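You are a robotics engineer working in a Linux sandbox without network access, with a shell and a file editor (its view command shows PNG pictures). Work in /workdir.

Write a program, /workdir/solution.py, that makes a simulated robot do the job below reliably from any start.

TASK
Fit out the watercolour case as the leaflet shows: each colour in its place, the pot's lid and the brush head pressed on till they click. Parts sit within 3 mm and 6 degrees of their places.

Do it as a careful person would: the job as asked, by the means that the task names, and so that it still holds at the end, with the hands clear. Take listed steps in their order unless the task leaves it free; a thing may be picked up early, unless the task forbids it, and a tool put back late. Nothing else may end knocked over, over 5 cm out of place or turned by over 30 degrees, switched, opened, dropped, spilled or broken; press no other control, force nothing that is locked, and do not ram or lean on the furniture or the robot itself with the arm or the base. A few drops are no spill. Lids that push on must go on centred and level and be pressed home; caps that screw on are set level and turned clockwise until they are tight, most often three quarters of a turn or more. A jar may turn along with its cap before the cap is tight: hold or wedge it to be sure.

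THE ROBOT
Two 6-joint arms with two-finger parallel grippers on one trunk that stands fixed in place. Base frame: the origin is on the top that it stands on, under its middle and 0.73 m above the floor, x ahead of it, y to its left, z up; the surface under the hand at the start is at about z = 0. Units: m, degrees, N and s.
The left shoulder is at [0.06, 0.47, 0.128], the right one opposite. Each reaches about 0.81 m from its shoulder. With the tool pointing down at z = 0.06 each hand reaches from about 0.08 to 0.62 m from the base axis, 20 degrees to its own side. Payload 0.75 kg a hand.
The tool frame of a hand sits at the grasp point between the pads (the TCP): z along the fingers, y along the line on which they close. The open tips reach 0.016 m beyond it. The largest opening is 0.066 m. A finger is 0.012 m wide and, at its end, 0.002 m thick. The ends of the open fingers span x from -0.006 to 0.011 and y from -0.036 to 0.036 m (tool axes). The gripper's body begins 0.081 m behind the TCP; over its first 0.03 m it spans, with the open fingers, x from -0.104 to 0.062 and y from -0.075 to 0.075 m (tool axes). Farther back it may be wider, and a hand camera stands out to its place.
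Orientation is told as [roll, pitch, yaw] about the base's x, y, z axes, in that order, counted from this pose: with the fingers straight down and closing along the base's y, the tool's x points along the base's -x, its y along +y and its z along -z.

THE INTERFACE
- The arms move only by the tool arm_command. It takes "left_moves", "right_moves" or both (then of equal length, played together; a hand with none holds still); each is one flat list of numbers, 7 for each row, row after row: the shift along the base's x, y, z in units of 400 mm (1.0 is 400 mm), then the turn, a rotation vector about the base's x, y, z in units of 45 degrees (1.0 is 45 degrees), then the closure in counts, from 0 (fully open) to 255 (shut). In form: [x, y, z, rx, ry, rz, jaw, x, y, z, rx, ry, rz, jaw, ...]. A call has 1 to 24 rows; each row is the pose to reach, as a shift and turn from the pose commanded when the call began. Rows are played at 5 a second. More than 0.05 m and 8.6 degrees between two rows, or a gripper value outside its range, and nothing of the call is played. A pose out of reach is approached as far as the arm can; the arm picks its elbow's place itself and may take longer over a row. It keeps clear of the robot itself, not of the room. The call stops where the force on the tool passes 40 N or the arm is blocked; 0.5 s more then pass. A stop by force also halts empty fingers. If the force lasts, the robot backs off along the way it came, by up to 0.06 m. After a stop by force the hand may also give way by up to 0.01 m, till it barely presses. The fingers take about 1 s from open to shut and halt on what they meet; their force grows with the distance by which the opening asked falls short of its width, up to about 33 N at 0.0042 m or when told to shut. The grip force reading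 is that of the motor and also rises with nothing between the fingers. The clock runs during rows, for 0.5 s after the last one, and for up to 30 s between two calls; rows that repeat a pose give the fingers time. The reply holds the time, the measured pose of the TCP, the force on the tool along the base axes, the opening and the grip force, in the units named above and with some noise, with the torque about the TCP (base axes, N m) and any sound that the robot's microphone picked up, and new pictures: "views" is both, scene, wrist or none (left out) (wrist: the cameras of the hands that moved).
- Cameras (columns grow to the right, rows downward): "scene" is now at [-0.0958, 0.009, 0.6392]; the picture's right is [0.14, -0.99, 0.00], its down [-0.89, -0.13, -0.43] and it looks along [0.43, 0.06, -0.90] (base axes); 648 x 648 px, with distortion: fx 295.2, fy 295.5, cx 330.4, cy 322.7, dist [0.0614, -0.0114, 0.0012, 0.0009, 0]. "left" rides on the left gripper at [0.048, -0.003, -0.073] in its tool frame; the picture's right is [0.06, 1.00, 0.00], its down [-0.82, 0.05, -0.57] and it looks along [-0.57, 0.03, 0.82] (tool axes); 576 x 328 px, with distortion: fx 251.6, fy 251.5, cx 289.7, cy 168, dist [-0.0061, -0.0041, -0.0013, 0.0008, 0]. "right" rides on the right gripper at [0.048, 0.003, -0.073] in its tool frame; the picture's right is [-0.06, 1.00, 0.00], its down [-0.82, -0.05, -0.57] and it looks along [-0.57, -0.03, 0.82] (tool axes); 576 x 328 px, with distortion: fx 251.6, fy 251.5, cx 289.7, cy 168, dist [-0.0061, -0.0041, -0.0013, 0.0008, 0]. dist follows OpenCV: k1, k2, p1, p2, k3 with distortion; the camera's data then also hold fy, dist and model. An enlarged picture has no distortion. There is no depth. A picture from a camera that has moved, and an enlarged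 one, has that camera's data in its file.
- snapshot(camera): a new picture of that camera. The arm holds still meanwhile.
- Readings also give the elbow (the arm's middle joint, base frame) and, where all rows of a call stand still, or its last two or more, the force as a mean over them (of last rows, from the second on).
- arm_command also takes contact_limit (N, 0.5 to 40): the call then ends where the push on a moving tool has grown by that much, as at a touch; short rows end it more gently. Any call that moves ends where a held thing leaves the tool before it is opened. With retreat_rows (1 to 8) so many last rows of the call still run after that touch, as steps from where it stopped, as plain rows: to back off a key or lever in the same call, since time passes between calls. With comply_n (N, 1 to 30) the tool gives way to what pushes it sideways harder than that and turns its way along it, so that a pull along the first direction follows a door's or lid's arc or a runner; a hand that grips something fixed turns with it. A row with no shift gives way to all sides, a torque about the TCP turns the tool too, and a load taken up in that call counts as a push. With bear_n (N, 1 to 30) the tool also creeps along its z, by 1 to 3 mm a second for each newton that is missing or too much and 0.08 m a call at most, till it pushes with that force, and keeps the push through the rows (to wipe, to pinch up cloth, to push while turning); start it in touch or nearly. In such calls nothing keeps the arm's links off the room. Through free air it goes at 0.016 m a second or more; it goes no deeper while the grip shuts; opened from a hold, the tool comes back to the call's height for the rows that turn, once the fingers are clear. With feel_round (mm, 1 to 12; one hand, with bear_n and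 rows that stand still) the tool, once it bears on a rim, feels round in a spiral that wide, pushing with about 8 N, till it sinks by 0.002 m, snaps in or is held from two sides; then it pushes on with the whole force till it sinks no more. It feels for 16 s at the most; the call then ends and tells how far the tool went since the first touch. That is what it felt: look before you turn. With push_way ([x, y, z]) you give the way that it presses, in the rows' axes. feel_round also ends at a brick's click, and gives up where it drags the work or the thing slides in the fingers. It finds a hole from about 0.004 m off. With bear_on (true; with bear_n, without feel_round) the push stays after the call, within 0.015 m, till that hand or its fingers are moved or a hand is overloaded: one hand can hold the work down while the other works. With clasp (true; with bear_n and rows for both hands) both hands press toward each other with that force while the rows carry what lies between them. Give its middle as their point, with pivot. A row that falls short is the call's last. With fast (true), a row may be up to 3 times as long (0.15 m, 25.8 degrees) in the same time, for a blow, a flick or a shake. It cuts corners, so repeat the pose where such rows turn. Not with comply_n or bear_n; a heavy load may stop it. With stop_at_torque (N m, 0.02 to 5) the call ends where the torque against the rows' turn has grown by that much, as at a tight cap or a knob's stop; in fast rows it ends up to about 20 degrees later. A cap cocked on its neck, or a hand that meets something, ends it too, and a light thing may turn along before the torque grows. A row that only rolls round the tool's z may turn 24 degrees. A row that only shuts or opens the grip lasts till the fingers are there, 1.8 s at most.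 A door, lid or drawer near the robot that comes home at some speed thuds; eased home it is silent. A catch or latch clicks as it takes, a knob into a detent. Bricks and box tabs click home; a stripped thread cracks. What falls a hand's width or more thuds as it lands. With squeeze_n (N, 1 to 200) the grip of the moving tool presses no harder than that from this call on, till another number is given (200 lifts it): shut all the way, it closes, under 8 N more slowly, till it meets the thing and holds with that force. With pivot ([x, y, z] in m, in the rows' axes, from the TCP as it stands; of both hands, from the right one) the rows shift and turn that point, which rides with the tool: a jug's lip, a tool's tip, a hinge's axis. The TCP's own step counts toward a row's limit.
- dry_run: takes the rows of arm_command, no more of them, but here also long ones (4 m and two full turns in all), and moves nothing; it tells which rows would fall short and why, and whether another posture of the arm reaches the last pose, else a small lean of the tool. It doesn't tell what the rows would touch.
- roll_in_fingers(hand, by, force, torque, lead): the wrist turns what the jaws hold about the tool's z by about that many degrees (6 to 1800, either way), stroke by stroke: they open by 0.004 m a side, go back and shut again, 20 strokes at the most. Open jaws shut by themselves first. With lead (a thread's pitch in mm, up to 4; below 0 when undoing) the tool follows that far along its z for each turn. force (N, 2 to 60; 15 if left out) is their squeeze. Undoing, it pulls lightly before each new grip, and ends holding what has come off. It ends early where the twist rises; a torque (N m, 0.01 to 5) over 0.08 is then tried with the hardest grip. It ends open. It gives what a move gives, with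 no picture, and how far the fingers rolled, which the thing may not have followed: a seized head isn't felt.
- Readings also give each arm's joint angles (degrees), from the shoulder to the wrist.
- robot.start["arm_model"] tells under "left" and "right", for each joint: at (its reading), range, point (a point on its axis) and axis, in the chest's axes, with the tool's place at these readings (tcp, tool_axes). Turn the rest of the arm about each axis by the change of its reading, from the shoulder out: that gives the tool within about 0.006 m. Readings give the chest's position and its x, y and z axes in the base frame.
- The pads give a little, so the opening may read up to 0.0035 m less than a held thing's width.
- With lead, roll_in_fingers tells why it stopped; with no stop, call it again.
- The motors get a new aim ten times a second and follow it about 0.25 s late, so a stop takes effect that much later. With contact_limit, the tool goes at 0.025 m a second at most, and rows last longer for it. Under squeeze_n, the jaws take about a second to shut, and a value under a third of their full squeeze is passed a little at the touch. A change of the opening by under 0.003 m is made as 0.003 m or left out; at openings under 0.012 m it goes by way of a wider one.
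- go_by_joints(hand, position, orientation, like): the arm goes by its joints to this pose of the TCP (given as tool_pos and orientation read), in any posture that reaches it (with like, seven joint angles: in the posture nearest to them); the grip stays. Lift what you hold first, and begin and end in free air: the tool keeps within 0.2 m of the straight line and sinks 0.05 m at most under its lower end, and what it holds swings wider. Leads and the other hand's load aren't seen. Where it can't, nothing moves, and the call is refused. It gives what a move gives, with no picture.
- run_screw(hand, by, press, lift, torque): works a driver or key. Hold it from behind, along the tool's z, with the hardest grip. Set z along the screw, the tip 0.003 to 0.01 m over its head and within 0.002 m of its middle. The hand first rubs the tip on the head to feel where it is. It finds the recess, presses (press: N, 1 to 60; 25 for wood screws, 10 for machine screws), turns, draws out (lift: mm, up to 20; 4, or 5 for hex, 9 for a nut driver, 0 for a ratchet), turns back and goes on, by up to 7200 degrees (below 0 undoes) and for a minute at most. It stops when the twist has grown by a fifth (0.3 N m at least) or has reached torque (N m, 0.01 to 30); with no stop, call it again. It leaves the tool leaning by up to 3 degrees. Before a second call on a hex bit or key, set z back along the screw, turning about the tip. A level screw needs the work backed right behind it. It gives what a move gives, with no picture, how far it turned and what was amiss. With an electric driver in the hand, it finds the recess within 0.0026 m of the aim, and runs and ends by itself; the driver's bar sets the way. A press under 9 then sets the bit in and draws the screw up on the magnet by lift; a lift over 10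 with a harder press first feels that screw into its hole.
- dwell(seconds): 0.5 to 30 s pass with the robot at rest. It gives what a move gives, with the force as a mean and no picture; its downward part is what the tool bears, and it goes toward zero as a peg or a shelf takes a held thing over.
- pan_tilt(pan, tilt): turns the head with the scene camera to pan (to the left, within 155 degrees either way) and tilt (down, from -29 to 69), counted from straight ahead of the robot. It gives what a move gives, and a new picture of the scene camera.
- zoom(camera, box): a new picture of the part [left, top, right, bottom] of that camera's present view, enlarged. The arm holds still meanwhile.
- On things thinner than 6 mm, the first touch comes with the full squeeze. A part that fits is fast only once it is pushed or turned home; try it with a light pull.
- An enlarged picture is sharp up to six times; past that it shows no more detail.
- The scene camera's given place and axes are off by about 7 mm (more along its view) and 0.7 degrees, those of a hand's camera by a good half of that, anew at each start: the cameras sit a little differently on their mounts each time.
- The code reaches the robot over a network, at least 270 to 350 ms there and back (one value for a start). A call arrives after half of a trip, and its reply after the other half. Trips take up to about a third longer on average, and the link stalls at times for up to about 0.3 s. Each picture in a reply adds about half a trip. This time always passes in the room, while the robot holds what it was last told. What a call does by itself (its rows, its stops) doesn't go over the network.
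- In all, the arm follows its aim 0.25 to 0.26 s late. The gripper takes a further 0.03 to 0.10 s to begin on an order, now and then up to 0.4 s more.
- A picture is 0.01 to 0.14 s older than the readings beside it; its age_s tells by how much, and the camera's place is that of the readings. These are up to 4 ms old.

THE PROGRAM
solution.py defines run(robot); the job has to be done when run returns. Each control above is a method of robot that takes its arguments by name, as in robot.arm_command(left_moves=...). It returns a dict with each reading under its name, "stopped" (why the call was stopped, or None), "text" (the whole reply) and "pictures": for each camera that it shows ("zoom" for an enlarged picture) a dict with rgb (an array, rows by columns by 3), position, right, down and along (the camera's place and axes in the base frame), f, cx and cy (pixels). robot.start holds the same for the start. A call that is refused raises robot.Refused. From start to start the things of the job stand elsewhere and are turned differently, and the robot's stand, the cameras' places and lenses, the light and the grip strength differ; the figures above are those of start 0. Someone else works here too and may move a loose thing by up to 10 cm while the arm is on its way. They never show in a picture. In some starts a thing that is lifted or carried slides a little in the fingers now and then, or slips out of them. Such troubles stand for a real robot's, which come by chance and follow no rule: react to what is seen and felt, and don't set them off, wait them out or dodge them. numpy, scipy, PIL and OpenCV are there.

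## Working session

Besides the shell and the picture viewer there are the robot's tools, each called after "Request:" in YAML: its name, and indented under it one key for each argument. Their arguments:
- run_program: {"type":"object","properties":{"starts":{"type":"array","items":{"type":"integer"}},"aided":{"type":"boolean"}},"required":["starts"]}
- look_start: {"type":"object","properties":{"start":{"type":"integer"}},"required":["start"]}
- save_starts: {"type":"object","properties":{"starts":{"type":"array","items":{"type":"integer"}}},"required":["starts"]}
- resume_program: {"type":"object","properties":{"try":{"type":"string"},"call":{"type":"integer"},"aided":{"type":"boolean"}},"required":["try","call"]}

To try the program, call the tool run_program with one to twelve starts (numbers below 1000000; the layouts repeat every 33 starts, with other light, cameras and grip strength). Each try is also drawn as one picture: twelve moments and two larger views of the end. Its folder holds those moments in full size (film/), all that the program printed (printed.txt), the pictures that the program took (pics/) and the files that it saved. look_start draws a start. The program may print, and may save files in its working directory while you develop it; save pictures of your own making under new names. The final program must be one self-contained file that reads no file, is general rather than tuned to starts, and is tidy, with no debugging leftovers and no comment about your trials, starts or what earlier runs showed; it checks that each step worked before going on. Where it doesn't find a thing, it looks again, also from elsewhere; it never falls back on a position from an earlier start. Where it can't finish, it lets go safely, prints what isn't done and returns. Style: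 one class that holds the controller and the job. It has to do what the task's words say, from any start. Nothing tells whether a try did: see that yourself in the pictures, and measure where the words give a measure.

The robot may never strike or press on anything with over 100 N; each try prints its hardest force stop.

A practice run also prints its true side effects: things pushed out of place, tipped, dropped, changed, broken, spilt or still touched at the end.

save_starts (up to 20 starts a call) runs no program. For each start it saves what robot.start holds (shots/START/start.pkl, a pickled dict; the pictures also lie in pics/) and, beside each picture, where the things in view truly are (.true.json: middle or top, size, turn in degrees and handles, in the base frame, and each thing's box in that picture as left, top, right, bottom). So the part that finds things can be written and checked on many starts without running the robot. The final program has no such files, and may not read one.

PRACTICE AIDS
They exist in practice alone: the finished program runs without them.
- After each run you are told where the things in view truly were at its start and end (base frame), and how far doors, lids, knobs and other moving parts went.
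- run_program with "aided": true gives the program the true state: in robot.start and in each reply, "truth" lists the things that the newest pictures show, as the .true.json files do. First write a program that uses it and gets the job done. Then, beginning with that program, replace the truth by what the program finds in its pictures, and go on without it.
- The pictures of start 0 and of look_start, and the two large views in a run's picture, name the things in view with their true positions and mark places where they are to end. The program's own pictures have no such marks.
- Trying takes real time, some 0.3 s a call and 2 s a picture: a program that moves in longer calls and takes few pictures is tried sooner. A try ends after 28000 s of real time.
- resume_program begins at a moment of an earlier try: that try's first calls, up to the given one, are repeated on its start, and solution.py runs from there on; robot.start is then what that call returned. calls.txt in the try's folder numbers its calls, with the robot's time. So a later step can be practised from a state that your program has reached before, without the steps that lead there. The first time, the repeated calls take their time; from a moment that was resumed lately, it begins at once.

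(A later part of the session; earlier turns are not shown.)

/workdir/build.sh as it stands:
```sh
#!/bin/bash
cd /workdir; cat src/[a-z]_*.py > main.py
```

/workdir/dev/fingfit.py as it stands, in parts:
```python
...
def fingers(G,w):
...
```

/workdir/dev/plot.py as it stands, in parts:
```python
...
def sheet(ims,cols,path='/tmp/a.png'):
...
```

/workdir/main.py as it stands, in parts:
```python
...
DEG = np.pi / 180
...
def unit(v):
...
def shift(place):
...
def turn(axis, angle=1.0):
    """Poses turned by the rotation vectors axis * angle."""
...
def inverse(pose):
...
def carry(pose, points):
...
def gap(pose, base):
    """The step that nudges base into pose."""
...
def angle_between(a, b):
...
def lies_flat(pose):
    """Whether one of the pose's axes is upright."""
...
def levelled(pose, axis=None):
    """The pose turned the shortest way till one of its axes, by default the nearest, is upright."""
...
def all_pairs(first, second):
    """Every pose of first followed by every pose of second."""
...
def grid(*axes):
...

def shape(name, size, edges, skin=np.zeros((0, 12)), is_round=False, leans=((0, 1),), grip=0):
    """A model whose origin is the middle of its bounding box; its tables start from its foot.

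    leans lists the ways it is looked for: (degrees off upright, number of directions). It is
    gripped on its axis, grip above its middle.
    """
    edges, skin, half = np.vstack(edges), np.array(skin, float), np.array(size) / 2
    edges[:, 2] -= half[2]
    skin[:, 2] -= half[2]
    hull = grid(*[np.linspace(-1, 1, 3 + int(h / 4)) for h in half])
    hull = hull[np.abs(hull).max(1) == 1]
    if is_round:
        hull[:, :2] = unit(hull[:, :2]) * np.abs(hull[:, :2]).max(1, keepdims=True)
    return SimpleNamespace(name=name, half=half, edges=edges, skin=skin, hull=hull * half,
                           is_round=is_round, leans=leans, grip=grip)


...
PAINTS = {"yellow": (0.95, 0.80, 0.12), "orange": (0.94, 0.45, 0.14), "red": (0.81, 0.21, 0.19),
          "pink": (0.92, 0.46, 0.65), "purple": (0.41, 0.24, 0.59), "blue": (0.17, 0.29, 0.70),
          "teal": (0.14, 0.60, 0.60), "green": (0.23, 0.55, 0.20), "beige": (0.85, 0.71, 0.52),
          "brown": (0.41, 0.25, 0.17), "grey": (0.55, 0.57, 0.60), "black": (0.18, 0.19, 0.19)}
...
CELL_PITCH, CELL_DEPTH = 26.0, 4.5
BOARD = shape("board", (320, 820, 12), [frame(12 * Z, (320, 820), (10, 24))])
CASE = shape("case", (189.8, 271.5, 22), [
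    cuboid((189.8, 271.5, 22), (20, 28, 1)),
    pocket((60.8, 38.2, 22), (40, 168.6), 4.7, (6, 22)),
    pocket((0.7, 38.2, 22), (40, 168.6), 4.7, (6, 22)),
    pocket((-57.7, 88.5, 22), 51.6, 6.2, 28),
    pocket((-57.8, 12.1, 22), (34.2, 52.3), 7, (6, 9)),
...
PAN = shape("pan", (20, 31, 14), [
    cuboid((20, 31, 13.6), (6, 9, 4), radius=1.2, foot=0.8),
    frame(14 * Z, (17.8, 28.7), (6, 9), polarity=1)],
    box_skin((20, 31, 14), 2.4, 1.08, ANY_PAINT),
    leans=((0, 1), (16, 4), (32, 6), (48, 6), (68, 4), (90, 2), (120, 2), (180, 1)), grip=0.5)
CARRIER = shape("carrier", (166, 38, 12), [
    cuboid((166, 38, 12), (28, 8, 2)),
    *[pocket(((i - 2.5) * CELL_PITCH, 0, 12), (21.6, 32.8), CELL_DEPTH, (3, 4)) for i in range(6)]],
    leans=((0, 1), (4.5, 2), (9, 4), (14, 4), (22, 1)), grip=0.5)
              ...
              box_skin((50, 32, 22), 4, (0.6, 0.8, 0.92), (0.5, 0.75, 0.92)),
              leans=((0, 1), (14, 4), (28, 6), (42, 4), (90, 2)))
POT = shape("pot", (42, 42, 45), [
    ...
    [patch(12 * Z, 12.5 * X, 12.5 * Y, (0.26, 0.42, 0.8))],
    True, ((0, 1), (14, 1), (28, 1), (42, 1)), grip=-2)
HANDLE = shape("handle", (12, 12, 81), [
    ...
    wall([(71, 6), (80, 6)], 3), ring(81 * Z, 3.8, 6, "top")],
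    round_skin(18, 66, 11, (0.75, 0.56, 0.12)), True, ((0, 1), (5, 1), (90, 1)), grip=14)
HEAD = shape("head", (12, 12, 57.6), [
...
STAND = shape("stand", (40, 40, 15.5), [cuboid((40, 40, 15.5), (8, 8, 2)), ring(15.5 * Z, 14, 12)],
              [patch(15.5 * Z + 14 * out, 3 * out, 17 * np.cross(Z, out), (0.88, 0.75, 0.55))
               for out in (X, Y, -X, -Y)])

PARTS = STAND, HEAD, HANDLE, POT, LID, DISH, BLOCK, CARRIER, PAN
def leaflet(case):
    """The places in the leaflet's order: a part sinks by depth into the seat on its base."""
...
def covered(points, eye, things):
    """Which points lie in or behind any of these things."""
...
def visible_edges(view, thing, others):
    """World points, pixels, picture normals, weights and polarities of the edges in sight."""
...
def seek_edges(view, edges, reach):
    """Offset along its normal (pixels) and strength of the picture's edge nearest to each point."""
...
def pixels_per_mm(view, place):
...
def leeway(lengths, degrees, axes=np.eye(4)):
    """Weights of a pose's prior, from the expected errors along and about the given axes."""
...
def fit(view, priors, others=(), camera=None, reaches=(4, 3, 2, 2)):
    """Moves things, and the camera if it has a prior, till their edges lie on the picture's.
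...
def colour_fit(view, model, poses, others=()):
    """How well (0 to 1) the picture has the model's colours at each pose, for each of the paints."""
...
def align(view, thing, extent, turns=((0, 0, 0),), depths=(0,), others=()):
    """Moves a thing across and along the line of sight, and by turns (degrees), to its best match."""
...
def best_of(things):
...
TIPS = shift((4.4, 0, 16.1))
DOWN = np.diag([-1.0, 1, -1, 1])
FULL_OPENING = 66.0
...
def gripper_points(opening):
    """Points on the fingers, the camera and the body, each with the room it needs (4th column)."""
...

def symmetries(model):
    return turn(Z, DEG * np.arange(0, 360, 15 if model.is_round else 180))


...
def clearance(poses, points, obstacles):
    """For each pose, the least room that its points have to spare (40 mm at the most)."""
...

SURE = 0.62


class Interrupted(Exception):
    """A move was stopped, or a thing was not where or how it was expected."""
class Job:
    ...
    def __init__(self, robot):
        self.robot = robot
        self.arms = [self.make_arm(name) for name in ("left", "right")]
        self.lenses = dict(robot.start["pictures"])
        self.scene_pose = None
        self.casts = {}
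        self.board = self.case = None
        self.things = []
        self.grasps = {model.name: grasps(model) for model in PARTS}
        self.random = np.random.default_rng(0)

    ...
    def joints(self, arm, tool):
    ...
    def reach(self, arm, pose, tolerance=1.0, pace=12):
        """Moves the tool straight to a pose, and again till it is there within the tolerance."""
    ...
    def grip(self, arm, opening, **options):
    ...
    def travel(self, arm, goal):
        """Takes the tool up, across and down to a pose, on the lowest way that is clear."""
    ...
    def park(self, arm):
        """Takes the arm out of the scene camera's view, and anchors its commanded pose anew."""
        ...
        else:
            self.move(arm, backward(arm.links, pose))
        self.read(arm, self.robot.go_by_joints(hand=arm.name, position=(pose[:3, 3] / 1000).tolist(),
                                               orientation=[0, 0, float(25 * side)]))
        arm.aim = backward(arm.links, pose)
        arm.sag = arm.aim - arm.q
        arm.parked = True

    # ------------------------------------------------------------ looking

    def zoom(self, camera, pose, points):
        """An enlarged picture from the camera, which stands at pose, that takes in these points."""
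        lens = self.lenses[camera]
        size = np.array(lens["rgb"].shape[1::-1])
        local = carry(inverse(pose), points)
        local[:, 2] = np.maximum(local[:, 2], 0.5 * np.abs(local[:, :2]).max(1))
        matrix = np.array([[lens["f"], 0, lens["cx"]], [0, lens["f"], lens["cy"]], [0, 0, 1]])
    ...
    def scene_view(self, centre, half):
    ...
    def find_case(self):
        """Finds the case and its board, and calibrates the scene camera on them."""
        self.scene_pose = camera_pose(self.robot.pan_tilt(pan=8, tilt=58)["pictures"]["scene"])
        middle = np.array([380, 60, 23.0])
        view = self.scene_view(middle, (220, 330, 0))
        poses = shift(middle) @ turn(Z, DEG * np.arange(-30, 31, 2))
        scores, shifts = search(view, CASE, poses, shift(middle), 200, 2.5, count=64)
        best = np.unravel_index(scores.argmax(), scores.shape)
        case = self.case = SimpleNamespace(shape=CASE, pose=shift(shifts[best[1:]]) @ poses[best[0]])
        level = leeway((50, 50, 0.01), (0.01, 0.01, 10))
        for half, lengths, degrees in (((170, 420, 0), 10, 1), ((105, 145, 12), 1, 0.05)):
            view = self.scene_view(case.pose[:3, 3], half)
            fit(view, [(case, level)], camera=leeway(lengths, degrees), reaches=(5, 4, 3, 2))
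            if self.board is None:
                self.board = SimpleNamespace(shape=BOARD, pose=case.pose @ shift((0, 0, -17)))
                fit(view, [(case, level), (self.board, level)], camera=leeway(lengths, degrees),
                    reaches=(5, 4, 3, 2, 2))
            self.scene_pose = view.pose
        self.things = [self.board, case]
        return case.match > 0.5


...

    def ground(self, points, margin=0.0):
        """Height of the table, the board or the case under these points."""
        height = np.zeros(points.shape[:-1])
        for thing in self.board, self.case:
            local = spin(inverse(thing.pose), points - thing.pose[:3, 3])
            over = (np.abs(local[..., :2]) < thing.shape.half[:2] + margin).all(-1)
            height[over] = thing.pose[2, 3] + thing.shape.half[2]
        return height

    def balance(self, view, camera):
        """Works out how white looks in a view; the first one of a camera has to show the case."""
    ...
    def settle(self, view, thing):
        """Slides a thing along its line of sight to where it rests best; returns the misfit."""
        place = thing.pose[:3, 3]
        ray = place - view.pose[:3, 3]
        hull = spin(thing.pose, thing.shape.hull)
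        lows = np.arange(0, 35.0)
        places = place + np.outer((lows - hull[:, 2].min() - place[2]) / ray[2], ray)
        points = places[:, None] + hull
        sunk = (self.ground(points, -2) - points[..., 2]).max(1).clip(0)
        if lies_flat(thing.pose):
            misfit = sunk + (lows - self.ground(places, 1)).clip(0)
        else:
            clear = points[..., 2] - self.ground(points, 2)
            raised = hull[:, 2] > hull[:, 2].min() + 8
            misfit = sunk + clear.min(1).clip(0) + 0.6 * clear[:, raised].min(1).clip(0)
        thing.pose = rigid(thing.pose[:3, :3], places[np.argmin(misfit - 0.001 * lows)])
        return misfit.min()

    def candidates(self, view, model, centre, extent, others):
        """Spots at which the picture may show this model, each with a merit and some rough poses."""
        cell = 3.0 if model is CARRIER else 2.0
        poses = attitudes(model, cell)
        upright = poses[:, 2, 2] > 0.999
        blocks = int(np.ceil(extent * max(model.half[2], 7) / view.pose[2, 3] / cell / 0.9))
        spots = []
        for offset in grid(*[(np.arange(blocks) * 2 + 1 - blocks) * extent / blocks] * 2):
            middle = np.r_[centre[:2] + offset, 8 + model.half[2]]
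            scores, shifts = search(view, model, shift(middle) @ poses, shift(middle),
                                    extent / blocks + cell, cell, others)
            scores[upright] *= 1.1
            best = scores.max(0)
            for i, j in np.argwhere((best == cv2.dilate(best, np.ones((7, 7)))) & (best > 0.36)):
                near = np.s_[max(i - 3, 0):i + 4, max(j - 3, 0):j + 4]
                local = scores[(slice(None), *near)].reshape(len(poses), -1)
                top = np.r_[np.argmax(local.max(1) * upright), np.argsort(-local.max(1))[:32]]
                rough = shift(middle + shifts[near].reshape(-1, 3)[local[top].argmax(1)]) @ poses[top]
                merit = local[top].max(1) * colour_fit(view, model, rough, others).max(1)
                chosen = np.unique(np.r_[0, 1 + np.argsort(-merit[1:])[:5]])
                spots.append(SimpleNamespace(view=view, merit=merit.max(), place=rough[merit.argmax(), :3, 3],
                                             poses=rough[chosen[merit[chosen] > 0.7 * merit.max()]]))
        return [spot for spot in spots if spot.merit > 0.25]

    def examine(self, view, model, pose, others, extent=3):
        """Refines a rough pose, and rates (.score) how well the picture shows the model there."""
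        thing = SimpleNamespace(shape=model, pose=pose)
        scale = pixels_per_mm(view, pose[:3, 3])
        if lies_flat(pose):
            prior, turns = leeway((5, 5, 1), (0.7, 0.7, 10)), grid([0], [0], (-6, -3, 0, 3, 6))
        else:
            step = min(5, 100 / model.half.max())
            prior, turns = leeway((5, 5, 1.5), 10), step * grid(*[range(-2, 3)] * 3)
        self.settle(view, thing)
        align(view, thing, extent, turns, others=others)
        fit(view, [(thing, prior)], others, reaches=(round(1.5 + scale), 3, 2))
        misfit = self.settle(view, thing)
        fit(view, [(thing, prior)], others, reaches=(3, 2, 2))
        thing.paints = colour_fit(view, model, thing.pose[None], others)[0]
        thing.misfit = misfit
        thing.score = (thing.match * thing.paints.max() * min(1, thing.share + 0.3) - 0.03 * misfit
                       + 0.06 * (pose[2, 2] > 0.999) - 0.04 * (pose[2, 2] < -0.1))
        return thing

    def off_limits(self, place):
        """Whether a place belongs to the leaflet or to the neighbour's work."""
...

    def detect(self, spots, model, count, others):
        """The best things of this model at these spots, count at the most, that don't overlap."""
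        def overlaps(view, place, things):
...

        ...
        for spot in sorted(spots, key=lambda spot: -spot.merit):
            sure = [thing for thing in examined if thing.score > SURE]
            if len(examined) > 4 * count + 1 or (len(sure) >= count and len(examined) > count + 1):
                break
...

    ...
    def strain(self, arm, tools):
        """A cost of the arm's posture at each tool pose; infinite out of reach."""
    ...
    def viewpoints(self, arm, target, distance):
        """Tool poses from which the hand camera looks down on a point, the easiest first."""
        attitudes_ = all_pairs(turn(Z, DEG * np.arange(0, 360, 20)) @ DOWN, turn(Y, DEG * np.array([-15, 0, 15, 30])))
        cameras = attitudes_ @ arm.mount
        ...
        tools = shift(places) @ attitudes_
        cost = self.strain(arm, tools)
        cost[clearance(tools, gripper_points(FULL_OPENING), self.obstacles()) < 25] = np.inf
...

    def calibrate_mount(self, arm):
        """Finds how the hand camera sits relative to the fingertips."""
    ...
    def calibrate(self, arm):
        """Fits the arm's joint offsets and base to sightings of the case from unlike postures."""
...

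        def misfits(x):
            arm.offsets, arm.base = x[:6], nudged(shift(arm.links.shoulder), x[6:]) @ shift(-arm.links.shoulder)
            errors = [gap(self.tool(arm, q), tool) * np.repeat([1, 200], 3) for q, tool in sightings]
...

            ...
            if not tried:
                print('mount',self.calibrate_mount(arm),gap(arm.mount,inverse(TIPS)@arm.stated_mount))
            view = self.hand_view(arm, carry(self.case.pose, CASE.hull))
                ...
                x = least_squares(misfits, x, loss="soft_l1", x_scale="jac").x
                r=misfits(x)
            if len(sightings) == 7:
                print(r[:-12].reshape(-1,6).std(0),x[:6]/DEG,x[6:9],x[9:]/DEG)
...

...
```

Request:
run_program:
  starts: [1,5,3]
  aided: true

```text
start 1: the program ran to its end; ended at 123 s after 48 calls; force stops 0; side effects: none; picture: runs/013_start1/film.png
truly, at the start (base frame, m): pan carrier middle [0.471, -0.199, 0.018], turned 82.0 degrees; pan carrier middle [0.405, -0.183, 0.018], turned -90.0 degrees; yellow paint pan middle [0.34, 0.5, 0.015], turned -145.0 degrees; orange paint pan middle [0.205, 0.328, 0.019], turned 159.0 degrees; red paint pan middle [0.539, 0.415, 0.007], turned 172.0 degrees; pink paint pan middle [0.242, 0.513, 0.007], turned 30.0 degrees; purple paint pan middle [0.389, 0.467, 0.019], turned 173.0 degrees; blue paint pan middle [0.389, 0.349, 0.019], turned -96.0 degrees; teal paint pan middle [0.221, 0.396, 0.019], turned 170.0 degrees; green paint pan middle [0.291, 0.453, 0.019], turned 76.0 degrees; beige paint pan middle [0.324, 0.26, 0.019], turned 42.0 degrees; brown paint pan middle [0.435, 0.471, 0.019], turned 10.0 degrees; grey paint pan middle [0.49, 0.406, 0.019], turned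 25.0 degrees; black paint pan middle [0.163, 0.222, 0.007], turned 93.0 degrees; mixing dish middle [0.32, -0.135, 0.021], turned -169.0 degrees; blotting block middle [0.206, 0.141, 0.023], turned -31.0 degrees
truly, at the end (base frame, m): pan carrier middle [0.471, -0.199, 0.018], turned 82.0 degrees; pan carrier middle [0.405, -0.183, 0.018], turned -90.0 degrees; yellow paint pan middle [0.34, 0.5, 0.015], turned -145.0 degrees; orange paint pan middle [0.205, 0.328, 0.019], turned 159.0 degrees; red paint pan middle [0.539, 0.415, 0.007], turned 172.0 degrees; pink paint pan middle [0.242, 0.513, 0.007], turned 30.0 degrees; purple paint pan middle [0.389, 0.467, 0.019], turned 173.0 degrees; blue paint pan middle [0.389, 0.349, 0.019], turned -96.0 degrees; teal paint pan middle [0.221, 0.396, 0.019], turned 170.0 degrees; green paint pan middle [0.291, 0.453, 0.019], turned 76.0 degrees; beige paint pan middle [0.324, 0.26, 0.019], turned 42.0 degrees; brown paint pan middle [0.435, 0.471, 0.019], turned 10.0 degrees; grey paint pan middle [0.49, 0.406, 0.019], turned 25.0 degrees; black paint pan middle [0.163, 0.222, 0.007], turned 93.0 degrees; mixing dish middle [0.32, -0.135, 0.021], turned -169.0 degrees; blotting block middle [0.206, 0.141, 0.023], turned -31.0 degrees
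mount 0.8281505859722662 [ 0.91  4.03 -0.55 -0.    0.    0.  ]
left 0.8029342068772884 0.8552273083181882 [-6.21 24.36 -7.11  3.45  1.18  0.01]
left 0.7605899271937806 0.9244550672847537 [-1.52 -0.01  1.34  0.02  0.02 -0.35]
left 0.7370401896724988 0.7522002115824761 [ 0.64  0.93 -1.05  0.25  0.05 -0.02]
left 0.776109446332104 0.8218458234247912 [ 1.2   1.22  1.11  0.14 -0.25  0.06]
left 0.7399839317781852 0.8407878038526209 [-1.08 -0.1   0.34  0.09  0.07  0.09]
left 0.7660897025532477 0.9195695047866608 [ 0.5  -0.64  0.05 -0.15  0.13  0.01]
left 0.701605105981631 0.45234920189940725 [ 0.98 -0.04 -0.14 -0.03 -0.06  0.02]
[0.48 0.18 0.42 0.31 0.14 0.12] [-0.08 -0.18 -1.02 -0.52 -3.05  0.06] [-4.72 -2.87  0.48] [ 0.08  0.99 -0.01]
mount 0.8026383458980315 [ 1.81 -0.39 -2.4  -0.    0.    0.  ]
right 0.7151372172607248 0.9118925434730646 [-4.42  6.04 -0.16 -0.14 -0.38 -0.45]
right 0.740712631833382 0.8968804844621788 [-1.91  1.65  0.94 -0.14  0.43  0.33]
right 0.7671056429817048 0.756000474250374 [ 0.6   0.85 -0.98 -0.24  0.32  0.28]
right 0.713315095851 0.9334721524572684 [ 1.01 -0.57 -0.27  0.36 -0.07 -0.06]
right 0.664511710332596 0.4581311300883489 [-1.76  1.32  0.94 -0.29  0.39  0.17]
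right 0.719446212886488 0.7325088780957887 [-0.56  1.23  1.1   0.04  0.15  0.09]
right 0.732048519123542 0.71671435533168 [ 1.82 -2.   -0.39  0.04 -0.43 -0.04]
[0.55 1.03 0.61 0.55 0.84 0.37] [-0.94 -0.28 -0.1   0.05  0.02 -1.44] [-1.89 -3.87 -1.06] [ 0.05  0.52 -0.14]

start 5: the program ran to its end; ended at 110 s after 46 calls; force stops 0; side effects: none; picture: runs/013_start5/film.png
truly, at the start (base frame, m): pan carrier middle [0.475, -0.133, 0.018], turned -90.0 degrees; pan carrier middle [0.405, -0.133, 0.018], turned -90.0 degrees; yellow paint pan middle [0.321, 0.549, 0.015], turned 42.0 degrees; orange paint pan middle [0.179, 0.524, 0.007], turned 116.0 degrees; red paint pan middle [0.535, 0.302, 0.016], turned 98.0 degrees; pink paint pan middle [0.26, 0.396, 0.019], turned -31.0 degrees; purple paint pan middle [0.426, 0.558, 0.012], turned -162.0 degrees; blue paint pan middle [0.514, 0.562, 0.01], turned 134.0 degrees; teal paint pan middle [0.514, 0.48, 0.019], turned -79.0 degrees; green paint pan middle [0.429, 0.337, 0.019], turned -18.0 degrees; beige paint pan middle [0.161, 0.289, 0.007], turned -109.0 degrees; brown paint pan middle [0.16, 0.203, 0.007], turned -55.0 degrees; grey paint pan middle [0.418, 0.472, 0.019], turned 96.0 degrees; black paint pan middle [0.313, 0.46, 0.019], turned -9.0 degrees; mixing dish middle [0.156, -0.065, 0.009], turned -51.0 degrees; blotting block middle [0.327, -0.121, 0.023], turned -157.0 degrees
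truly, at the end (base frame, m): pan carrier middle [0.475, -0.133, 0.018], turned -90.0 degrees; pan carrier middle [0.405, -0.133, 0.018], turned -90.0 degrees; yellow paint pan middle [0.321, 0.549, 0.015], turned 42.0 degrees; orange paint pan middle [0.179, 0.524, 0.007], turned 116.0 degrees; red paint pan middle [0.535, 0.302, 0.016], turned 98.0 degrees; pink paint pan middle [0.26, 0.396, 0.019], turned -31.0 degrees; purple paint pan middle [0.426, 0.558, 0.012], turned -162.0 degrees; blue paint pan middle [0.514, 0.562, 0.01], turned 134.0 degrees; teal paint pan middle [0.514, 0.48, 0.019], turned -79.0 degrees; green paint pan middle [0.429, 0.337, 0.019], turned -18.0 degrees; beige paint pan middle [0.161, 0.289, 0.007], turned -109.0 degrees; brown paint pan middle [0.16, 0.203, 0.007], turned -55.0 degrees; grey paint pan middle [0.418, 0.472, 0.019], turned 96.0 degrees; black paint pan middle [0.313, 0.46, 0.019], turned -9.0 degrees; mixing dish middle [0.156, -0.065, 0.009], turned -51.0 degrees; blotting block middle [0.327, -0.121, 0.023], turned -157.0 degrees
mount 0.8036394476104015 [-2.81 -2.15  3.37  0.    0.   -0.01]
left 0.7531402894665855 0.6331991409219249 [ 6.79 -9.97  4.61 -1.9  -1.15  0.29]
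left 0.7972281675194118 0.948348246352051 [ 0.   -1.32 -0.12 -0.37  0.3  -0.11]
left 0.8053000009530696 0.8192776217105988 [ 1.    2.01 -0.47  0.62  0.23 -0.04]
left 0.6904427860974484 0.3801185818612402 [-0.33  0.27  0.11  0.15  0.25 -0.  ]
left 0.781393041107078 0.7391856186672252 [ 0.21 -0.1  -0.43 -0.27 -0.1  -0.1 ]
left 0.7491146990475073 0.5590636892775875 [ 0.12 -0.76  0.07 -0.12  0.2   0.02]
left 0.7684968442734431 0.679511377201227 [-0.35  0.21 -0.21  0.02  0.14 -0.04]
[0.35 0.2  0.14 0.65 0.7  0.14] [-0.24  0.33 -0.17  0.99  1.65 -0.24] [-1.98  1.19  0.83] [-0.01  0.12 -0.04]
mount 0.8312335678529768 [ 1.12  4.76  2.23  0.   -0.   -0.  ]
right 0.7756397793604725 0.8785081702552718 [11.07 -0.89  9.48  3.32  2.68 -6.18]
right 0.746484456040565 0.45295934386240805 [ 0.7   3.84  0.65  0.61 -0.16  0.17]
right 0.722310012130212 0.44913483037429436 [-1.07  1.23 -0.16  0.18  0.15  0.14]
right 0.7319939883186172 0.4344274489218611 [-1.41  1.92  0.37 -0.14  0.15  0.19]
right 0.7138803802234226 0.5397354088480527 [-1.26 -1.5  -0.55 -0.35  0.32 -0.02]
right 0.7569181668439987 0.7344928431438437 [-0.11  0.82  0.88  0.3   0.02  0.17]
right 0.7657639395331515 0.7626217837725682 [ 1.13 -1.5  -1.16 -0.2  -0.32 -0.15]
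[0.37 0.66 0.33 0.78 0.58 0.29] [ 0.75  0.37  0.47 -2.34  1.4  -5.29] [-0.92  3.16 -1.66] [ 0.02 -0.43  0.12]

start 3: the program ran to its end; ended at 123 s after 48 calls; force stops 0; side effects: none; picture: runs/013_start3/film.png
truly, at the start (base frame, m): pan carrier middle [0.531, -0.268, 0.017], turned -27.0 degrees; pan carrier middle [0.405, -0.233, 0.018], turned -90.0 degrees; yellow paint pan middle [0.504, 0.097, 0.019], turned 173.0 degrees; orange paint pan middle [0.336, 0.353, 0.019], turned 82.0 degrees; red paint pan middle [0.204, 0.212, 0.019], turned -15.0 degrees; pink paint pan middle [0.261, 0.308, 0.019], turned -131.0 degrees; purple paint pan middle [0.22, 0.261, 0.019], turned -113.0 degrees; blue paint pan middle [0.544, 0.35, 0.007], turned -2.0 degrees; teal paint pan middle [0.219, 0.441, 0.019], turned -10.0 degrees; green paint pan middle [0.164, 0.338, 0.007], turned -161.0 degrees; beige paint pan middle [0.487, 0.201, 0.019], turned 95.0 degrees; brown paint pan middle [0.547, 0.274, 0.007], turned -96.0 degrees; grey paint pan middle [0.363, 0.212, 0.019], turned -133.0 degrees; black paint pan middle [0.27, 0.228, 0.019], turned 176.0 degrees; mixing dish middle [0.211, -0.002, 0.021], turned 158.0 degrees; blotting block middle [0.18, -0.285, 0.017], turned -74.0 degrees
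truly, at the end (base frame, m): pan carrier middle [0.531, -0.268, 0.017], turned -27.0 degrees; pan carrier middle [0.405, -0.233, 0.018], turned -90.0 degrees; yellow paint pan middle [0.504, 0.097, 0.019], turned 173.0 degrees; orange paint pan middle [0.336, 0.353, 0.019], turned 82.0 degrees; red paint pan middle [0.204, 0.212, 0.019], turned -15.0 degrees; pink paint pan middle [0.261, 0.308, 0.019], turned -131.0 degrees; purple paint pan middle [0.22, 0.261, 0.019], turned -113.0 degrees; blue paint pan middle [0.544, 0.35, 0.007], turned -2.0 degrees; teal paint pan middle [0.219, 0.441, 0.019], turned -10.0 degrees; green paint pan middle [0.164, 0.338, 0.007], turned -161.0 degrees; beige paint pan middle [0.487, 0.201, 0.019], turned 95.0 degrees; brown paint pan middle [0.547, 0.274, 0.007], turned -96.0 degrees; grey paint pan middle [0.363, 0.212, 0.019], turned -133.0 degrees; black paint pan middle [0.27, 0.228, 0.019], turned 176.0 degrees; mixing dish middle [0.211, -0.002, 0.021], turned 158.0 degrees; blotting block middle [0.18, -0.285, 0.017], turned -74.0 degrees
mount 0.7828668428455695 [ 0.22  0.17  2.28  0.   -0.   -0.01]
left 0.8006361212503722 0.8770374487557605 [-2.83  0.55  3.84 -1.96  2.51  3.94]
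left 0.7495160524409021 0.7467036534594322 [-2.65 -4.7  -0.91 -0.59 -0.57  0.06]
left 0.7863299233598895 0.8018510275597679 [ 0.07 -1.82 -0.45 -0.5  -0.46 -0.04]
left 0.7363397822345398 0.5387003794335413 [ 1.81 -1.32  0.74  0.03 -0.27  0.32]
left 0.7855093562089126 0.7470847634647461 [-0.82 -0.65 -0.05 -0.22 -0.07  0.2 ]
left 0.7498798050569034 0.44463990813223025 [ 0.55  2.56 -0.34  0.37  0.62 -0.01]
left 0.7955925262341745 0.8403038772995844 [-1.06  2.61 -1.99  0.09  0.98 -0.05]
[1.09 1.1  0.21 0.8  1.45 0.28] [-0.17  0.34  0.46  2.52 -0.19  3.29] [-2.03 -4.66  1.87] [ 0.3  -0.32 -0.03]
mount 0.8476999866514469 [ 3.73 -0.04 -5.07  0.   -0.   -0.  ]
right 0.7636269969722681 0.8710655500323006 [ 2.51 -7.05 -0.22 -0.46  0.94 -3.51]
right 0.7506775123775489 0.7312583777810204 [ 1.45  2.06  0.55  0.07 -0.43  0.09]
right 0.7507135517491429 0.8051043212574674 [ 2.04  3.47  2.18  0.23 -0.44 -0.08]
right 0.6934469214524118 0.8847246245313078 [-2.17  0.95 -0.16  0.58  0.27 -0.03]
right 0.6744870714399545 0.4735549485198534 [-0.77  1.51 -0.41  0.01  0.11  0.03]
right 0.723620772509331 0.9104294165094493 [ 1.   -2.6  -2.89 -0.43  0.04 -0.  ]
right 0.7444769897340654 0.7667600854661812 [-1.17 -1.76 -1.46  0.    0.6   0.13]
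[0.63 1.11 0.54 0.83 0.88 0.23] [ 0.46 -0.04  0.18 -0.76 -0.72 -2.87] [ 0.96 -1.94 -1.74] [0.11 0.1  0.07]
```

```bash
cd /workdir && python3 - <<'E'
import re
s=open('src/h_calibrate.py').read()
s=s.replace("print('mount',self.calibrate_mount(arm),gap(arm.mount,inverse(TIPS)@arm.stated_mount))","self.calibrate_mount(arm)")
s=re.sub(r"\n +print\(.*","",s)
s=s.replace("                r=misfits(x)\n","                misfits(x)\n")
old=s[s.index("        attitudes_ = all_pairs"):s.index("        cost = self.strain(arm, tools)")]
new='''        tools = all_pairs(turn(Z, DEG * np.arange(0, 360, 20)) @ DOWN, turn(Y, DEG * np.arange(-30, 31, 15)))
        in_view = carry(tools @ arm.mount, distance * unit(np.array([[0, -0.3, 1.0]])))[:, 0]
        tools = shift(target - in_view) @ tools
'''
s=s.replace(old,new)
open('src/h_calibrate.py','w').write(s)

s=open('src/d_gripper.py').read()
s=s.replace('''def symmetries(model):
    return turn(Z, DEG * np.arange(0, 360, 15 if model.is_round else 180))
''','''def symmetries(model, step=15):
    return turn(Z, DEG * np.arange(0, 360, step if model.is_round else 180))


def nearest_twin(model, pose, like):
    """Of the poses in which a model looks the same as at pose, the one nearest to like."""
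    twins = pose @ symmetries(model, 0.25)
    return twins[(twins * like)[:, :3, :3].sum((1, 2)).argmax()]
''')
open('src/d_gripper.py','w').write(s)

s=open('src/f_detect.py').read()
s=s.replace('''        """Height of the table, the board or the case under these points."""
        height = np.zeros(points.shape[:-1])
        for thing in self.board, self.case:
''','''        """Height of the table, the board, the case or a fitted carrier under these points."""
        height = np.zeros(points.shape[:-1])
        for thing in self.supports():
''')
s=s.replace('''    def ground(self''','''    def supports(self):
        return [self.board, self.case] + [place.thing for place in self.places
                                          if place.thing and place.shape is CARRIER]

    def ground(self''')
s=s.replace("lows = np.arange(0, 35.0)","lows = np.arange(0, 46.0)")
old=s[s.index("    def detect("):]
new='''    def detect(self, spots, model, count):
        """The things of this model at these spots that don't overlap any other, the best first."""
        def overlaps(view, place, things):
            eye = view.pose[:3, 3]
            loose = [thing for thing in things if all(thing is not s for s in self.supports())]
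            return covered(place[None] + 10 * unit(place - eye), eye, loose)[0]

        examined, kept = [], []
        for spot in sorted(spots, key=lambda spot: -spot.merit):
            sure = [thing for thing in examined if thing.score > SURE]
            if len(examined) > 4 * count + 3 or (len(sure) >= count and len(examined) > count + 1):
                break
            if self.off_limits(spot.place) or overlaps(spot.view, spot.place, self.things + sure):
                continue
            thing = best_of(self.examine(spot.view, model, pose, self.things) for pose in spot.poses)
            variants = [] if lies_flat(thing.pose) else [levelled(thing.pose)]
            if model is CARRIER:
                variants += [thing.pose @ shift(way * CELL_PITCH * X) for way in (1, -1)]
            examined.append(best_of([thing] + [self.examine(spot.view, model, pose, self.things)
                                               for pose in variants]))
        for thing in sorted(examined, key=lambda thing: -thing.score):
            if thing.score > 0.3 and not overlaps(thing.view, thing.pose[:3, 3], kept):
                kept.append(thing)
        return kept

    def missing(self, model):
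        """How many things of this model are still to be found."""
        wanted = max(1, sum(place.shape is model for place in self.places))
        return wanted - sum(thing.shape is model for thing in self.things)

    def collect(self, tiles, extent):
        """Adds the missing things that these (view, centre) pairs surely show; returns the doubtful."""
        doubtful = []
        for model in PARTS:
            count = self.missing(model)
            if count:
                spots = [spot for view, centre in tiles
                         for spot in self.candidates(view, model, centre, extent, [])]
                found = self.detect(spots, model, count)
                sure = [thing for thing in found[:count] if thing.score > model.sure]
                self.things += sure
                doubtful += found[len(sure):]
        return sorted(doubtful, key=lambda thing: -thing.score)

    def inspect(self, point, distance=210):
        """Looks for the missing things around a point, from the side that the scene camera misses."""
        away, choices = unit((point - self.scene_pose[:3, 3]) * [1, 1, 0]), []
        for arm in self.arms:
            tools = self.viewpoints(arm, point, distance)
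            sides = unit((tools @ arm.mount)[:, :3, 3] - point) @ away
            choices += zip(self.strain(arm, tools) + 8 * np.abs(sides - 0.4), [arm] * len(tools), tools)
        if choices:
            _, arm, tool = min(choices, key=lambda choice: choice[0])
            self.make_room(arm)
            self.grip(arm, FULL_OPENING)
            self.travel(arm, tool)
            view = self.hand_view(arm, point + 0.45 * distance * grid((-1, 1), (-1, 1), [0]))
            self.collect([(self.balance(view, arm.name), point)], 0.35 * distance)

    def survey(self):
        """Finds all parts that are not in their places: by the scene camera, then by the hands'."""
        self.make_room(None)
        self.things = [self.board, self.case] + [place.thing for place in self.places if place.thing]
        centres = carry(self.case.pose, grid((-135, 135), (-300, -30, 240, 430), [-8]))
        doubtful = self.collect([(self.balance(self.scene_view(centre, (165, 165, 0)), "scene"), centre)
                                 for centre in centres], 135)
        sweep = carry(self.case.pose, grid((-190, -60, 60, 180), np.arange(460, -400, -120), [-8]))
        hints = [(thing.shape, thing.pose[:3, 3]) for thing in doubtful[:12]]
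        for model, point in hints + [(None, point) for point in sweep]:
            if any(self.missing(part) for part in PARTS if model in (None, part) and part is not STAND):
                self.inspect(point, 260 if model in (None, CARRIER) else 190)
'''
s=s.replace(old,new)
s=s.replace("thing = SimpleNamespace(shape=model, pose=pose)\n        scale","thing = SimpleNamespace(shape=model, pose=pose, view=view)\n        scale")
s=s.replace("if thing.score > SURE]","if thing.score > model.sure]")
s=s.replace("self.candidates(view, model, centre, extent, [])","self.candidates(view, model, centre, extent)")
s=s.replace("def candidates(self, view, model, centre, extent, others):","def candidates(self, view, model, centre, extent):")
s=s.replace("extent / blocks + cell, cell, others)","extent / blocks + cell, cell)").replace("colour_fit(view, model, rough, others)","colour_fit(view, model, rough)")
s=s.replace("if model in (None, part) and part is not STAND)","if (model is None or model is part) and part is not STAND)")
s=s.replace("260 if model in (None, CARRIER) else 190","260 if model is None or model is CARRIER else 190")
open('src/f_detect.py','w').write(s)

s=open('src/b_shapes.py').read()
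s=s.replace("leans=((0, 1),), grip=0):","leans=((0, 1),), grip=0,\n          sure=0.6):")
s=s.replace("gripped on its axis, grip above its middle.","gripped on its axis, grip above its middle, and counts as found from a score of sure on.")
s=s.replace("leans=leans, grip=grip)","leans=leans, grip=grip, sure=sure)")
s=s.replace("for out in (X, Y, -X, -Y)])","for out in (X, Y, -X, -Y)], sure=0.42)")
s=s.replace("grip=14)","grip=14, sure=0.45)").replace("grip=-2)","grip=-2, sure=0.5)").replace("(42, 4), (90, 2)))","(42, 4), (90, 2)), sure=0.48)")
open('src/b_shapes.py','w').write(s)

s=open('src/e_job.py').read()
s=s.replace("SURE = 0.62\n\n\n","")
s=s.replace("        self.things = []\n","        self.things, self.places = [], []\n")
s=s.replace('''    # ------------------------------------------------------------ looking''','''    def make_room(self, worker):
        """Parks every arm but the one that is to work."""
        for arm in self.arms:
            if arm is not worker and not arm.parked:
                self.park(arm)

    # ------------------------------------------------------------ looking''')
s=s.replace('''            self.scene_pose = view.pose
        self.things = [self.board, case]
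''','''            self.scene_pose = view.pose
        self.things, self.places = [self.board, case], leaflet(case)
        self.balance(view, "scene")
''')
open('src/e_job.py','w').write(s)
E
cat > src/i_handle.py <<'E'

    # ------------------------------------------------------------ handling

    def look_at(self, arm, *boxes):
        """A hand view of some (model, pose, margin) boxes."""
        corners = [carry(pose, grid((-1, 1), (-1, 1), (-1, 1)) * (model.half + [margin, margin, 0]))
                   for model, pose, margin in boxes]
        return self.balance(self.hand_view(arm, np.vstack(corners)), arm.name)

    def refind(self, arm, thing):
        """Measures a loose thing with the hand camera, near where it was last seen."""
        model, others = thing.shape, [other for other in self.things if other is not thing]
        view = self.look_at(arm, (model, thing.pose, 22))
        poses = [thing.pose]
        if model is CARRIER:
            poses += [thing.pose @ shift(way * CELL_PITCH * X) for way in (1, -1)]
        seen = best_of(self.examine(view, model, pose, others, 10) for pose in poses)
        if seen.score < model.sure + 0.1 or not lies_flat(seen.pose):
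            spots = sorted(self.candidates(view, model, thing.pose[:3, 3], 20), key=lambda spot: -spot.merit)
            poses = [levelled(seen.pose)] + [pose for spot in spots[:3] for pose in spot.poses]
            seen = best_of([seen] + [self.examine(view, model, pose, others) for pose in poses])
        thing.score = seen.score
        if seen.score < model.sure - 0.12:
            raise Interrupted("the %s is not where it was" % model.name)
        thing.pose, thing.paints = nearest_twin(model, seen.pose, thing.pose), seen.paints

    def approach(self, thing, plan):
        """Brings the hand before a thing and looks at it; tells whether the plan still holds."""
        arm, before = plan.arm, thing.pose
        tool, obstacles = thing.pose @ plan.grasp, self.obstacles(thing)
        opening = next((opening for opening in np.minimum(plan.width + np.array([18, 13]), FULL_OPENING)
                        if clearance(tool[None], gripper_points(opening), obstacles) > 2), plan.width + 8)
        self.make_room(arm)
        self.grip(arm, opening)
        back = (60 if thing.shape is CARRIER else 32) + self.standing_out(thing.shape, plan.grasp)
        self.travel(arm, tool @ shift(-back * Z))
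        self.refind(arm, thing)
        change = gap(thing.pose, before)
        return np.linalg.norm(change[:3]) < 6 and np.linalg.norm(change[3:]) < 6 * DEG

    def standing_out(self, model, grasp):
        """How far a gripped thing reaches up between the fingers."""
        points = carry(inverse(grasp), model.hull)
        return -points[np.abs(points[:, 0]) < 14, 2].min()

    def take(self, thing, plan):
        arm, tool = plan.arm, thing.pose @ plan.grasp
        self.reach(arm, tool @ shift(-(5 + self.standing_out(thing.shape, plan.grasp)) * Z), 1.2)
        self.reach(arm, tool, 1.0, 6)
        self.grip(arm, 0)
        arm.held, arm.grasp = thing, plan.grasp
        if not plan.width - 5 < arm.opening < plan.width + 2.5:
            raise Interrupted("the fingers closed to %.0f mm on the %s" % (arm.opening, thing.shape.name))
        self.reach(arm, shift(30 * Z) @ tool, 8, 10)

    def measure_grasp(self, arm, view, extent):
        """Finds how the held thing sits between the fingers."""
        thing, tool = arm.held, self.tool(arm)
        before = thing.pose = tool @ inverse(arm.grasp)
        if extent:
            align(view, thing, extent, np.outer(np.arange(-12, 13, 3), tool[:3, 1]), (-3, 0, 3))
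        fit(view, [(thing, leeway((3, 0.5, 2), (0.7, 6, 0.7), tool))], reaches=(6, 4, 3, 2, 2))
        if thing.match < 0.3:
            raise Interrupted("the %s is not seen in the hand" % thing.shape.name)
        thing.pose = nearest_twin(thing.shape, thing.pose, before)
        arm.grasp = inverse(thing.pose) @ tool

    def register(self, arm, view, place, extent):
        """Corrects the arm's calibration, for the moment, on the case and on a place's base."""
        base = place.base.thing
        priors = [(self.case, None)]
        if base is not self.case:
            priors.append((base, leeway((0.4, 0.4, 0.1), (0.1, 0.1, 0.3))))
        if extent:
            anchor = SimpleNamespace(shape=CARRIER if base.shape is CARRIER else CASE)
            known = anchor.pose = base.pose if base.shape is CARRIER else self.case.pose
            align(view, anchor, extent, depths=(-3, 0, 3),
                  others=[thing for thing in self.things if thing.pose is not known])
            view.pose = known @ inverse(anchor.pose) @ view.pose
        fit(view, priors, self.things, leeway(2, 0.4), reaches=(5, 4, 3, 2, 2))
        arm.drift = view.pose @ inverse(self.tool(arm) @ arm.mount) @ arm.drift

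    def seat(self, place):
        return place.base.thing.pose @ place.seat

    def lower(self, arm, tool, heights):
        """Lowers the tool step by step toward a pose; returns how far above it it is held up."""
        for height in heights:
            sag = arm.sag
            self.move(arm, self.joints(arm, shift(height * Z) @ tool))
            above = self.tool(arm)[2, 3] - tool[2, 3]
            if above > height + 2:
                arm.sag = sag
                break
        return above

    def let_go(self, arm):
        thing, width = arm.held, arm.opening
        thing.pose, arm.held = self.tool(arm) @ inverse(arm.grasp), None
        self.grip(arm, width + 10)
        back = self.standing_out(thing.shape, arm.grasp)
        self.reach(arm, self.tool(arm) @ shift(-(back + 4) * Z), 5, 8)
        self.reach(arm, self.tool(arm) @ shift(-35 * Z), 8, 20)

    def put_down(self, arm, goal):
        """Sets the held thing down on a free spot."""
        thing = arm.held
        self.travel(arm, shift(18 * Z) @ goal @ arm.grasp)
        self.measure_grasp(arm, self.look_at(arm, (thing.shape, self.tool(arm) @ inverse(arm.grasp), 12)), 6)
        self.reach(arm, shift(7 * Z) @ goal @ arm.grasp, 1.5)
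        self.lower(arm, goal @ arm.grasp, np.arange(4, -9, -2))
        self.let_go(arm)

    def put_in(self, arm, goal, place):
        """Puts the held thing into its place, by what the hand camera shows of both."""
        thing, model = arm.held, place.shape
        self.travel(arm, shift((place.depth + 22) * Z) @ goal @ arm.grasp)
        for extent in (6, 0, 0, 0):
            view = self.look_at(arm, (model, self.tool(arm) @ inverse(arm.grasp), 10), (model, goal, 35))
            self.measure_grasp(arm, view, extent)
            self.register(arm, view, place, extent)
            goal = nearest_twin(model, self.seat(place), goal)
            off = gap(self.tool(arm) @ inverse(arm.grasp), goal)
            if off[2] < place.depth + 7 and np.linalg.norm(off[:2]) < 0.6:
                break
            self.reach(arm, shift((place.depth + 5) * Z) @ goal @ arm.grasp, 0.4)
        above = self.lower(arm, goal @ arm.grasp, np.arange(place.depth + 3, -5, -1.5))
        self.let_go(arm)
        return above

    def check(self, arm, thing, place):
        """Measures a thing that was put in, and tells whether it sits in its place."""
        view = self.look_at(arm, (thing.shape, self.seat(place), 40))
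        self.register(arm, view, place, 4)
        align(view, thing, 4, others=self.things)
        fit(view, [(thing, leeway(3, 6))], self.things, reaches=(5, 4, 3, 2, 2))
        thing.pose = nearest_twin(thing.shape, thing.pose, self.seat(place))
        off = gap(thing.pose, self.seat(place))
        return thing.match > 0.4 and np.linalg.norm(off[:2]) < 2.2 and off[2] < 2 and np.linalg.norm(off[3:]) < 4 * DEG
E
cat > src/j_run.py <<'E'

    # ------------------------------------------------------------ the job

    def choose(self, place):
        """The loose thing that belongs in a place, if it has been found."""
        loose = [thing for thing in self.things if thing.shape is place.shape
                 and all(thing is not other.thing for other in self.places)]
        if place.shape is not PAN or not loose:
            return min(loose, key=lambda thing: np.linalg.norm((thing.pose - self.seat(place))[:3, 3]), default=None)
        vacant = [other.name for other in self.places if other.shape is PAN and not other.thing]
        columns = [list(PAINTS).index(name) for name in vacant]
        pairs = linear_sum_assignment(np.array([thing.paints[columns] for thing in loose]), True)
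        return {vacant[column]: loose[row] for row, column in zip(*pairs)}.get(place.name)

    def advance(self, place):
        """Makes one transfer of the part that belongs in a place."""
        thing = self.choose(place)
        plan = thing and self.plan(thing, self.seat(place))
        if not plan:
            raise Interrupted("the %s is not found within reach" % place.name)
        if not self.approach(thing, plan) or self.choose(place) is not thing:
            return
        self.take(thing, plan)
        if not plan.final:
            return self.put_down(plan.arm, plan.goal)
        self.put_in(plan.arm, plan.goal, place)
        if self.check(plan.arm, thing, place):
            place.thing = thing
            thing.pose = levelled(thing.pose)
            thing.pose[2, 3] = self.seat(place)[2, 3]

    def prepare(self):
        self.make_room(None)
        self.find_case()
        for arm in self.arms:
            self.calibrate(arm)
            self.park(arm)
        self.survey()
E
./build.sh
cat > dev/devjob.py <<'E'
import pickle,copy,time,os
from main import *
import main
np.set_printoptions(precision=2,suppress=True,linewidth=200)
def short(p):return gap(p,np.eye(4))/np.repeat([1,DEG],3)
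def dg(a,b):return gap(a,b)/np.repeat([1,DEG],3)
MODELS={m.name:m for m in(*PARTS,CASE,BOARD)}
def draw(v,things,others=(),sc=1):
    im=cv2.resize(np.ascontiguousarray(np.clip(v.rgb,0,255).astype(np.uint8)[...,::-1]),None,fx=sc,fy=sc,interpolation=cv2.INTER_CUBIC)
    for t in things:
        e=visible_edges(v,t,others);off,st=seek_edges(v,e,2);tol=0.6+0.12*pixels_per_mm(v,t.pose[:3,3])
        for p,w,o,s in zip(e.pixels,e.weights,off,st):
            f=np.exp(-.5*(o/tol)**2)*np.sqrt(s*s/(s*s+9))
            cv2.circle(im,tuple(int(x) for x in np.round(((p+.5)*sc-.5)*16)),int(8+16*w),(0,int(255*f),int(255*(1-f))),-1,cv2.LINE_AA,4)
    return im
class Dev(Job):
    def __init__(s,robot):
        s.pics=[];s.tag='';s.out=open('log.txt','w');s.n=0;s.t=0;s.truth=robot.start.get('truth',[]);os.makedirs('dbg',exist_ok=True);super().__init__(robot)
    def log(s,*a):print(s.n,'%.0fs'%s.t,*[('%.2f'%x if isinstance(x,float) else x) for x in a],file=s.out,flush=True)
    def read(s,arm,reply):
        super().read(arm,reply);s.t=reply.get('t',0);s.reply=reply
        if reply.get('stopped'):s.log('STOPPED',reply['stopped'])
        if 'sound' in reply.get('text','') or 'click' in reply.get('text',''):s.log('SOUND',[l for l in reply['text'].split('\n') if 'sound' in l or 'click' in l])
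    def show(s,label,things,v=None,others=None):
        im=draw(v or s.view,things,s.things if others is None else others);cv2.putText(im,f'{s.n} {label}',(4,14),0,.5,(0,255,255));cv2.imwrite(f'dbg/{s.n:03d}_{label.split()[0]}.png',im)
    def hand_view(s,arm,points):
        v=s.view=super().hand_view(arm,points);s.n+=1
        s.pics.append(dict(n=s.n,camera=arm.name,rgb=v.rgb.astype(np.uint8),f=v.f,centre=v.centre,pose=v.pose,tag=s.tag,opening=arm.opening,tool=s.tool(arm),q=arm.q,free=np.packbits(v.free),held=arm.held and arm.held.shape.name,grasp=arm.grasp,things=[(t.shape.name,t.pose.copy()) for t in s.things]))
        return v
    def survey(s):
        super().survey();s.log('survey',[(t.shape.name,round(float(t.score),2)) for t in s.things if hasattr(t,'score') and t.score<.66],'missing',[m.name for m in PARTS if s.missing(m)])
    def inspect(s,point,distance=210):
        n=len(s.things);super().inspect(point,distance);s.log('inspect',point,[(t.shape.name,round(float(t.score),2),t.pose[:3,3],t.pose[2,2].round(2)) for t in s.things[n:]]);s.show('inspect',s.things[n:])
    def plan(s,thing,seat):
        p=super().plan(thing,seat)
        if p:s.log('== plan',s.tag,p.arm.name,'final' if p.final else 'stage',float(p.cost),'lean',(angle_between(np.array([(thing.pose@p.grasp)[:3,2],(p.goal@p.grasp)[:3,2]]),-Z)/DEG).round(),thing.pose[:3,3].round(),p.goal[:3,3].round())
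        return p
    def advance(s,place):
        s.tag=place.name;return super().advance(place)
    def refind(s,arm,thing):
        b=thing.pose
        try:super().refind(arm,thing)
        finally:s.log('refind',float(thing.score),dg(thing.pose,b));s.show('refind %.2f'%thing.score,[thing])
    def take(s,thing,plan):
        try:super().take(thing,plan)
        finally:s.log('took',plan.arm.opening,float(plan.width))
    def measure_grasp(s,arm,view,extent):
        b=inverse(arm.grasp)
        try:super().measure_grasp(arm,view,extent)
        finally:s.log('  grasp',float(arm.held.match),dg(inverse(arm.grasp),b));s.show('grasp',[arm.held],others=())
    def register(s,arm,view,place,extent):
        b=s.tool(arm);bp=place.base.thing.pose;super().register(arm,view,place,extent);base=place.base.thing
        s.log('  register',float(s.case.match),float(base.match),dg(s.tool(arm),b),'base',dg(base.pose,bp)[[0,1,5]],'off',arm.held and dg(s.tool(arm)@inverse(arm.grasp),nearest_twin(place.shape,s.seat(place),s.tool(arm)@inverse(arm.grasp))))
        s.show('register',[s.case]+[base]*(base is not s.case)+[arm.held]*bool(arm.held))
    def lower(s,arm,tool,heights):
        s.goal=tool;s.trace=[];r=super().lower(arm,tool,heights);s.goal=None
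        s.log('  lower',float(r),' '.join('(%.1f %.1f %.1f|%.0f)'%tuple(x) for x in s.trace));return r
    goal=None
    def move(s,arm,path,*a,**k):
        r=super().move(arm,path,*a,**k)
        if s.goal is not None:s.trace.append([*gap(s.tool(arm),s.goal)[:3],arm.force[2]])
        return r
    def check(s,arm,thing,place):
        r=super().check(arm,thing,place);s.log('CHECK',r,float(thing.match),dg(thing.pose,s.seat(place)));s.show('check',[thing]);return r
    def dump(s):
        pickle.dump(dict(start=s.robot.start,pics=s.pics,case=s.case.pose,scene=s.scene_pose,board=s.board.pose,casts=s.casts,arms=[{k:v for k,v in vars(a).items() if k!='held'} for a in s.arms]),open('log.pkl','wb'))
E
cat > solution.py <<'E'
import sys,pickle
sys.path.insert(0,'/workdir');sys.path.insert(0,'/workdir/dev')
from devjob import *
def run(robot):
    J=Dev(robot)
    try:
        J.prepare()
        for place in J.places[:5]:
            for k in range(4):
                if not place.thing:J.advance(place)
    finally:J.dump()
E
cat > dev/s.py <<'E'
import sys,glob,cv2,os
sys.path.insert(0,'/workdir/dev')
from plot import sheet
run=sorted(glob.glob('/workdir/runs/'+sys.argv[1]+'*'))[0];F=[]
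for a in sys.argv[4:]:F+=sorted(glob.glob(f'{run}/dbg/*{a}*.png'))
sc=float(sys.argv[3]);print([os.path.basename(f) for f in F])
sheet([cv2.resize(cv2.imread(f),None,fx=sc,fy=sc,interpolation=cv2.INTER_AREA) for f in F],int(sys.argv[2]))
E
```

```text
(no output)
```

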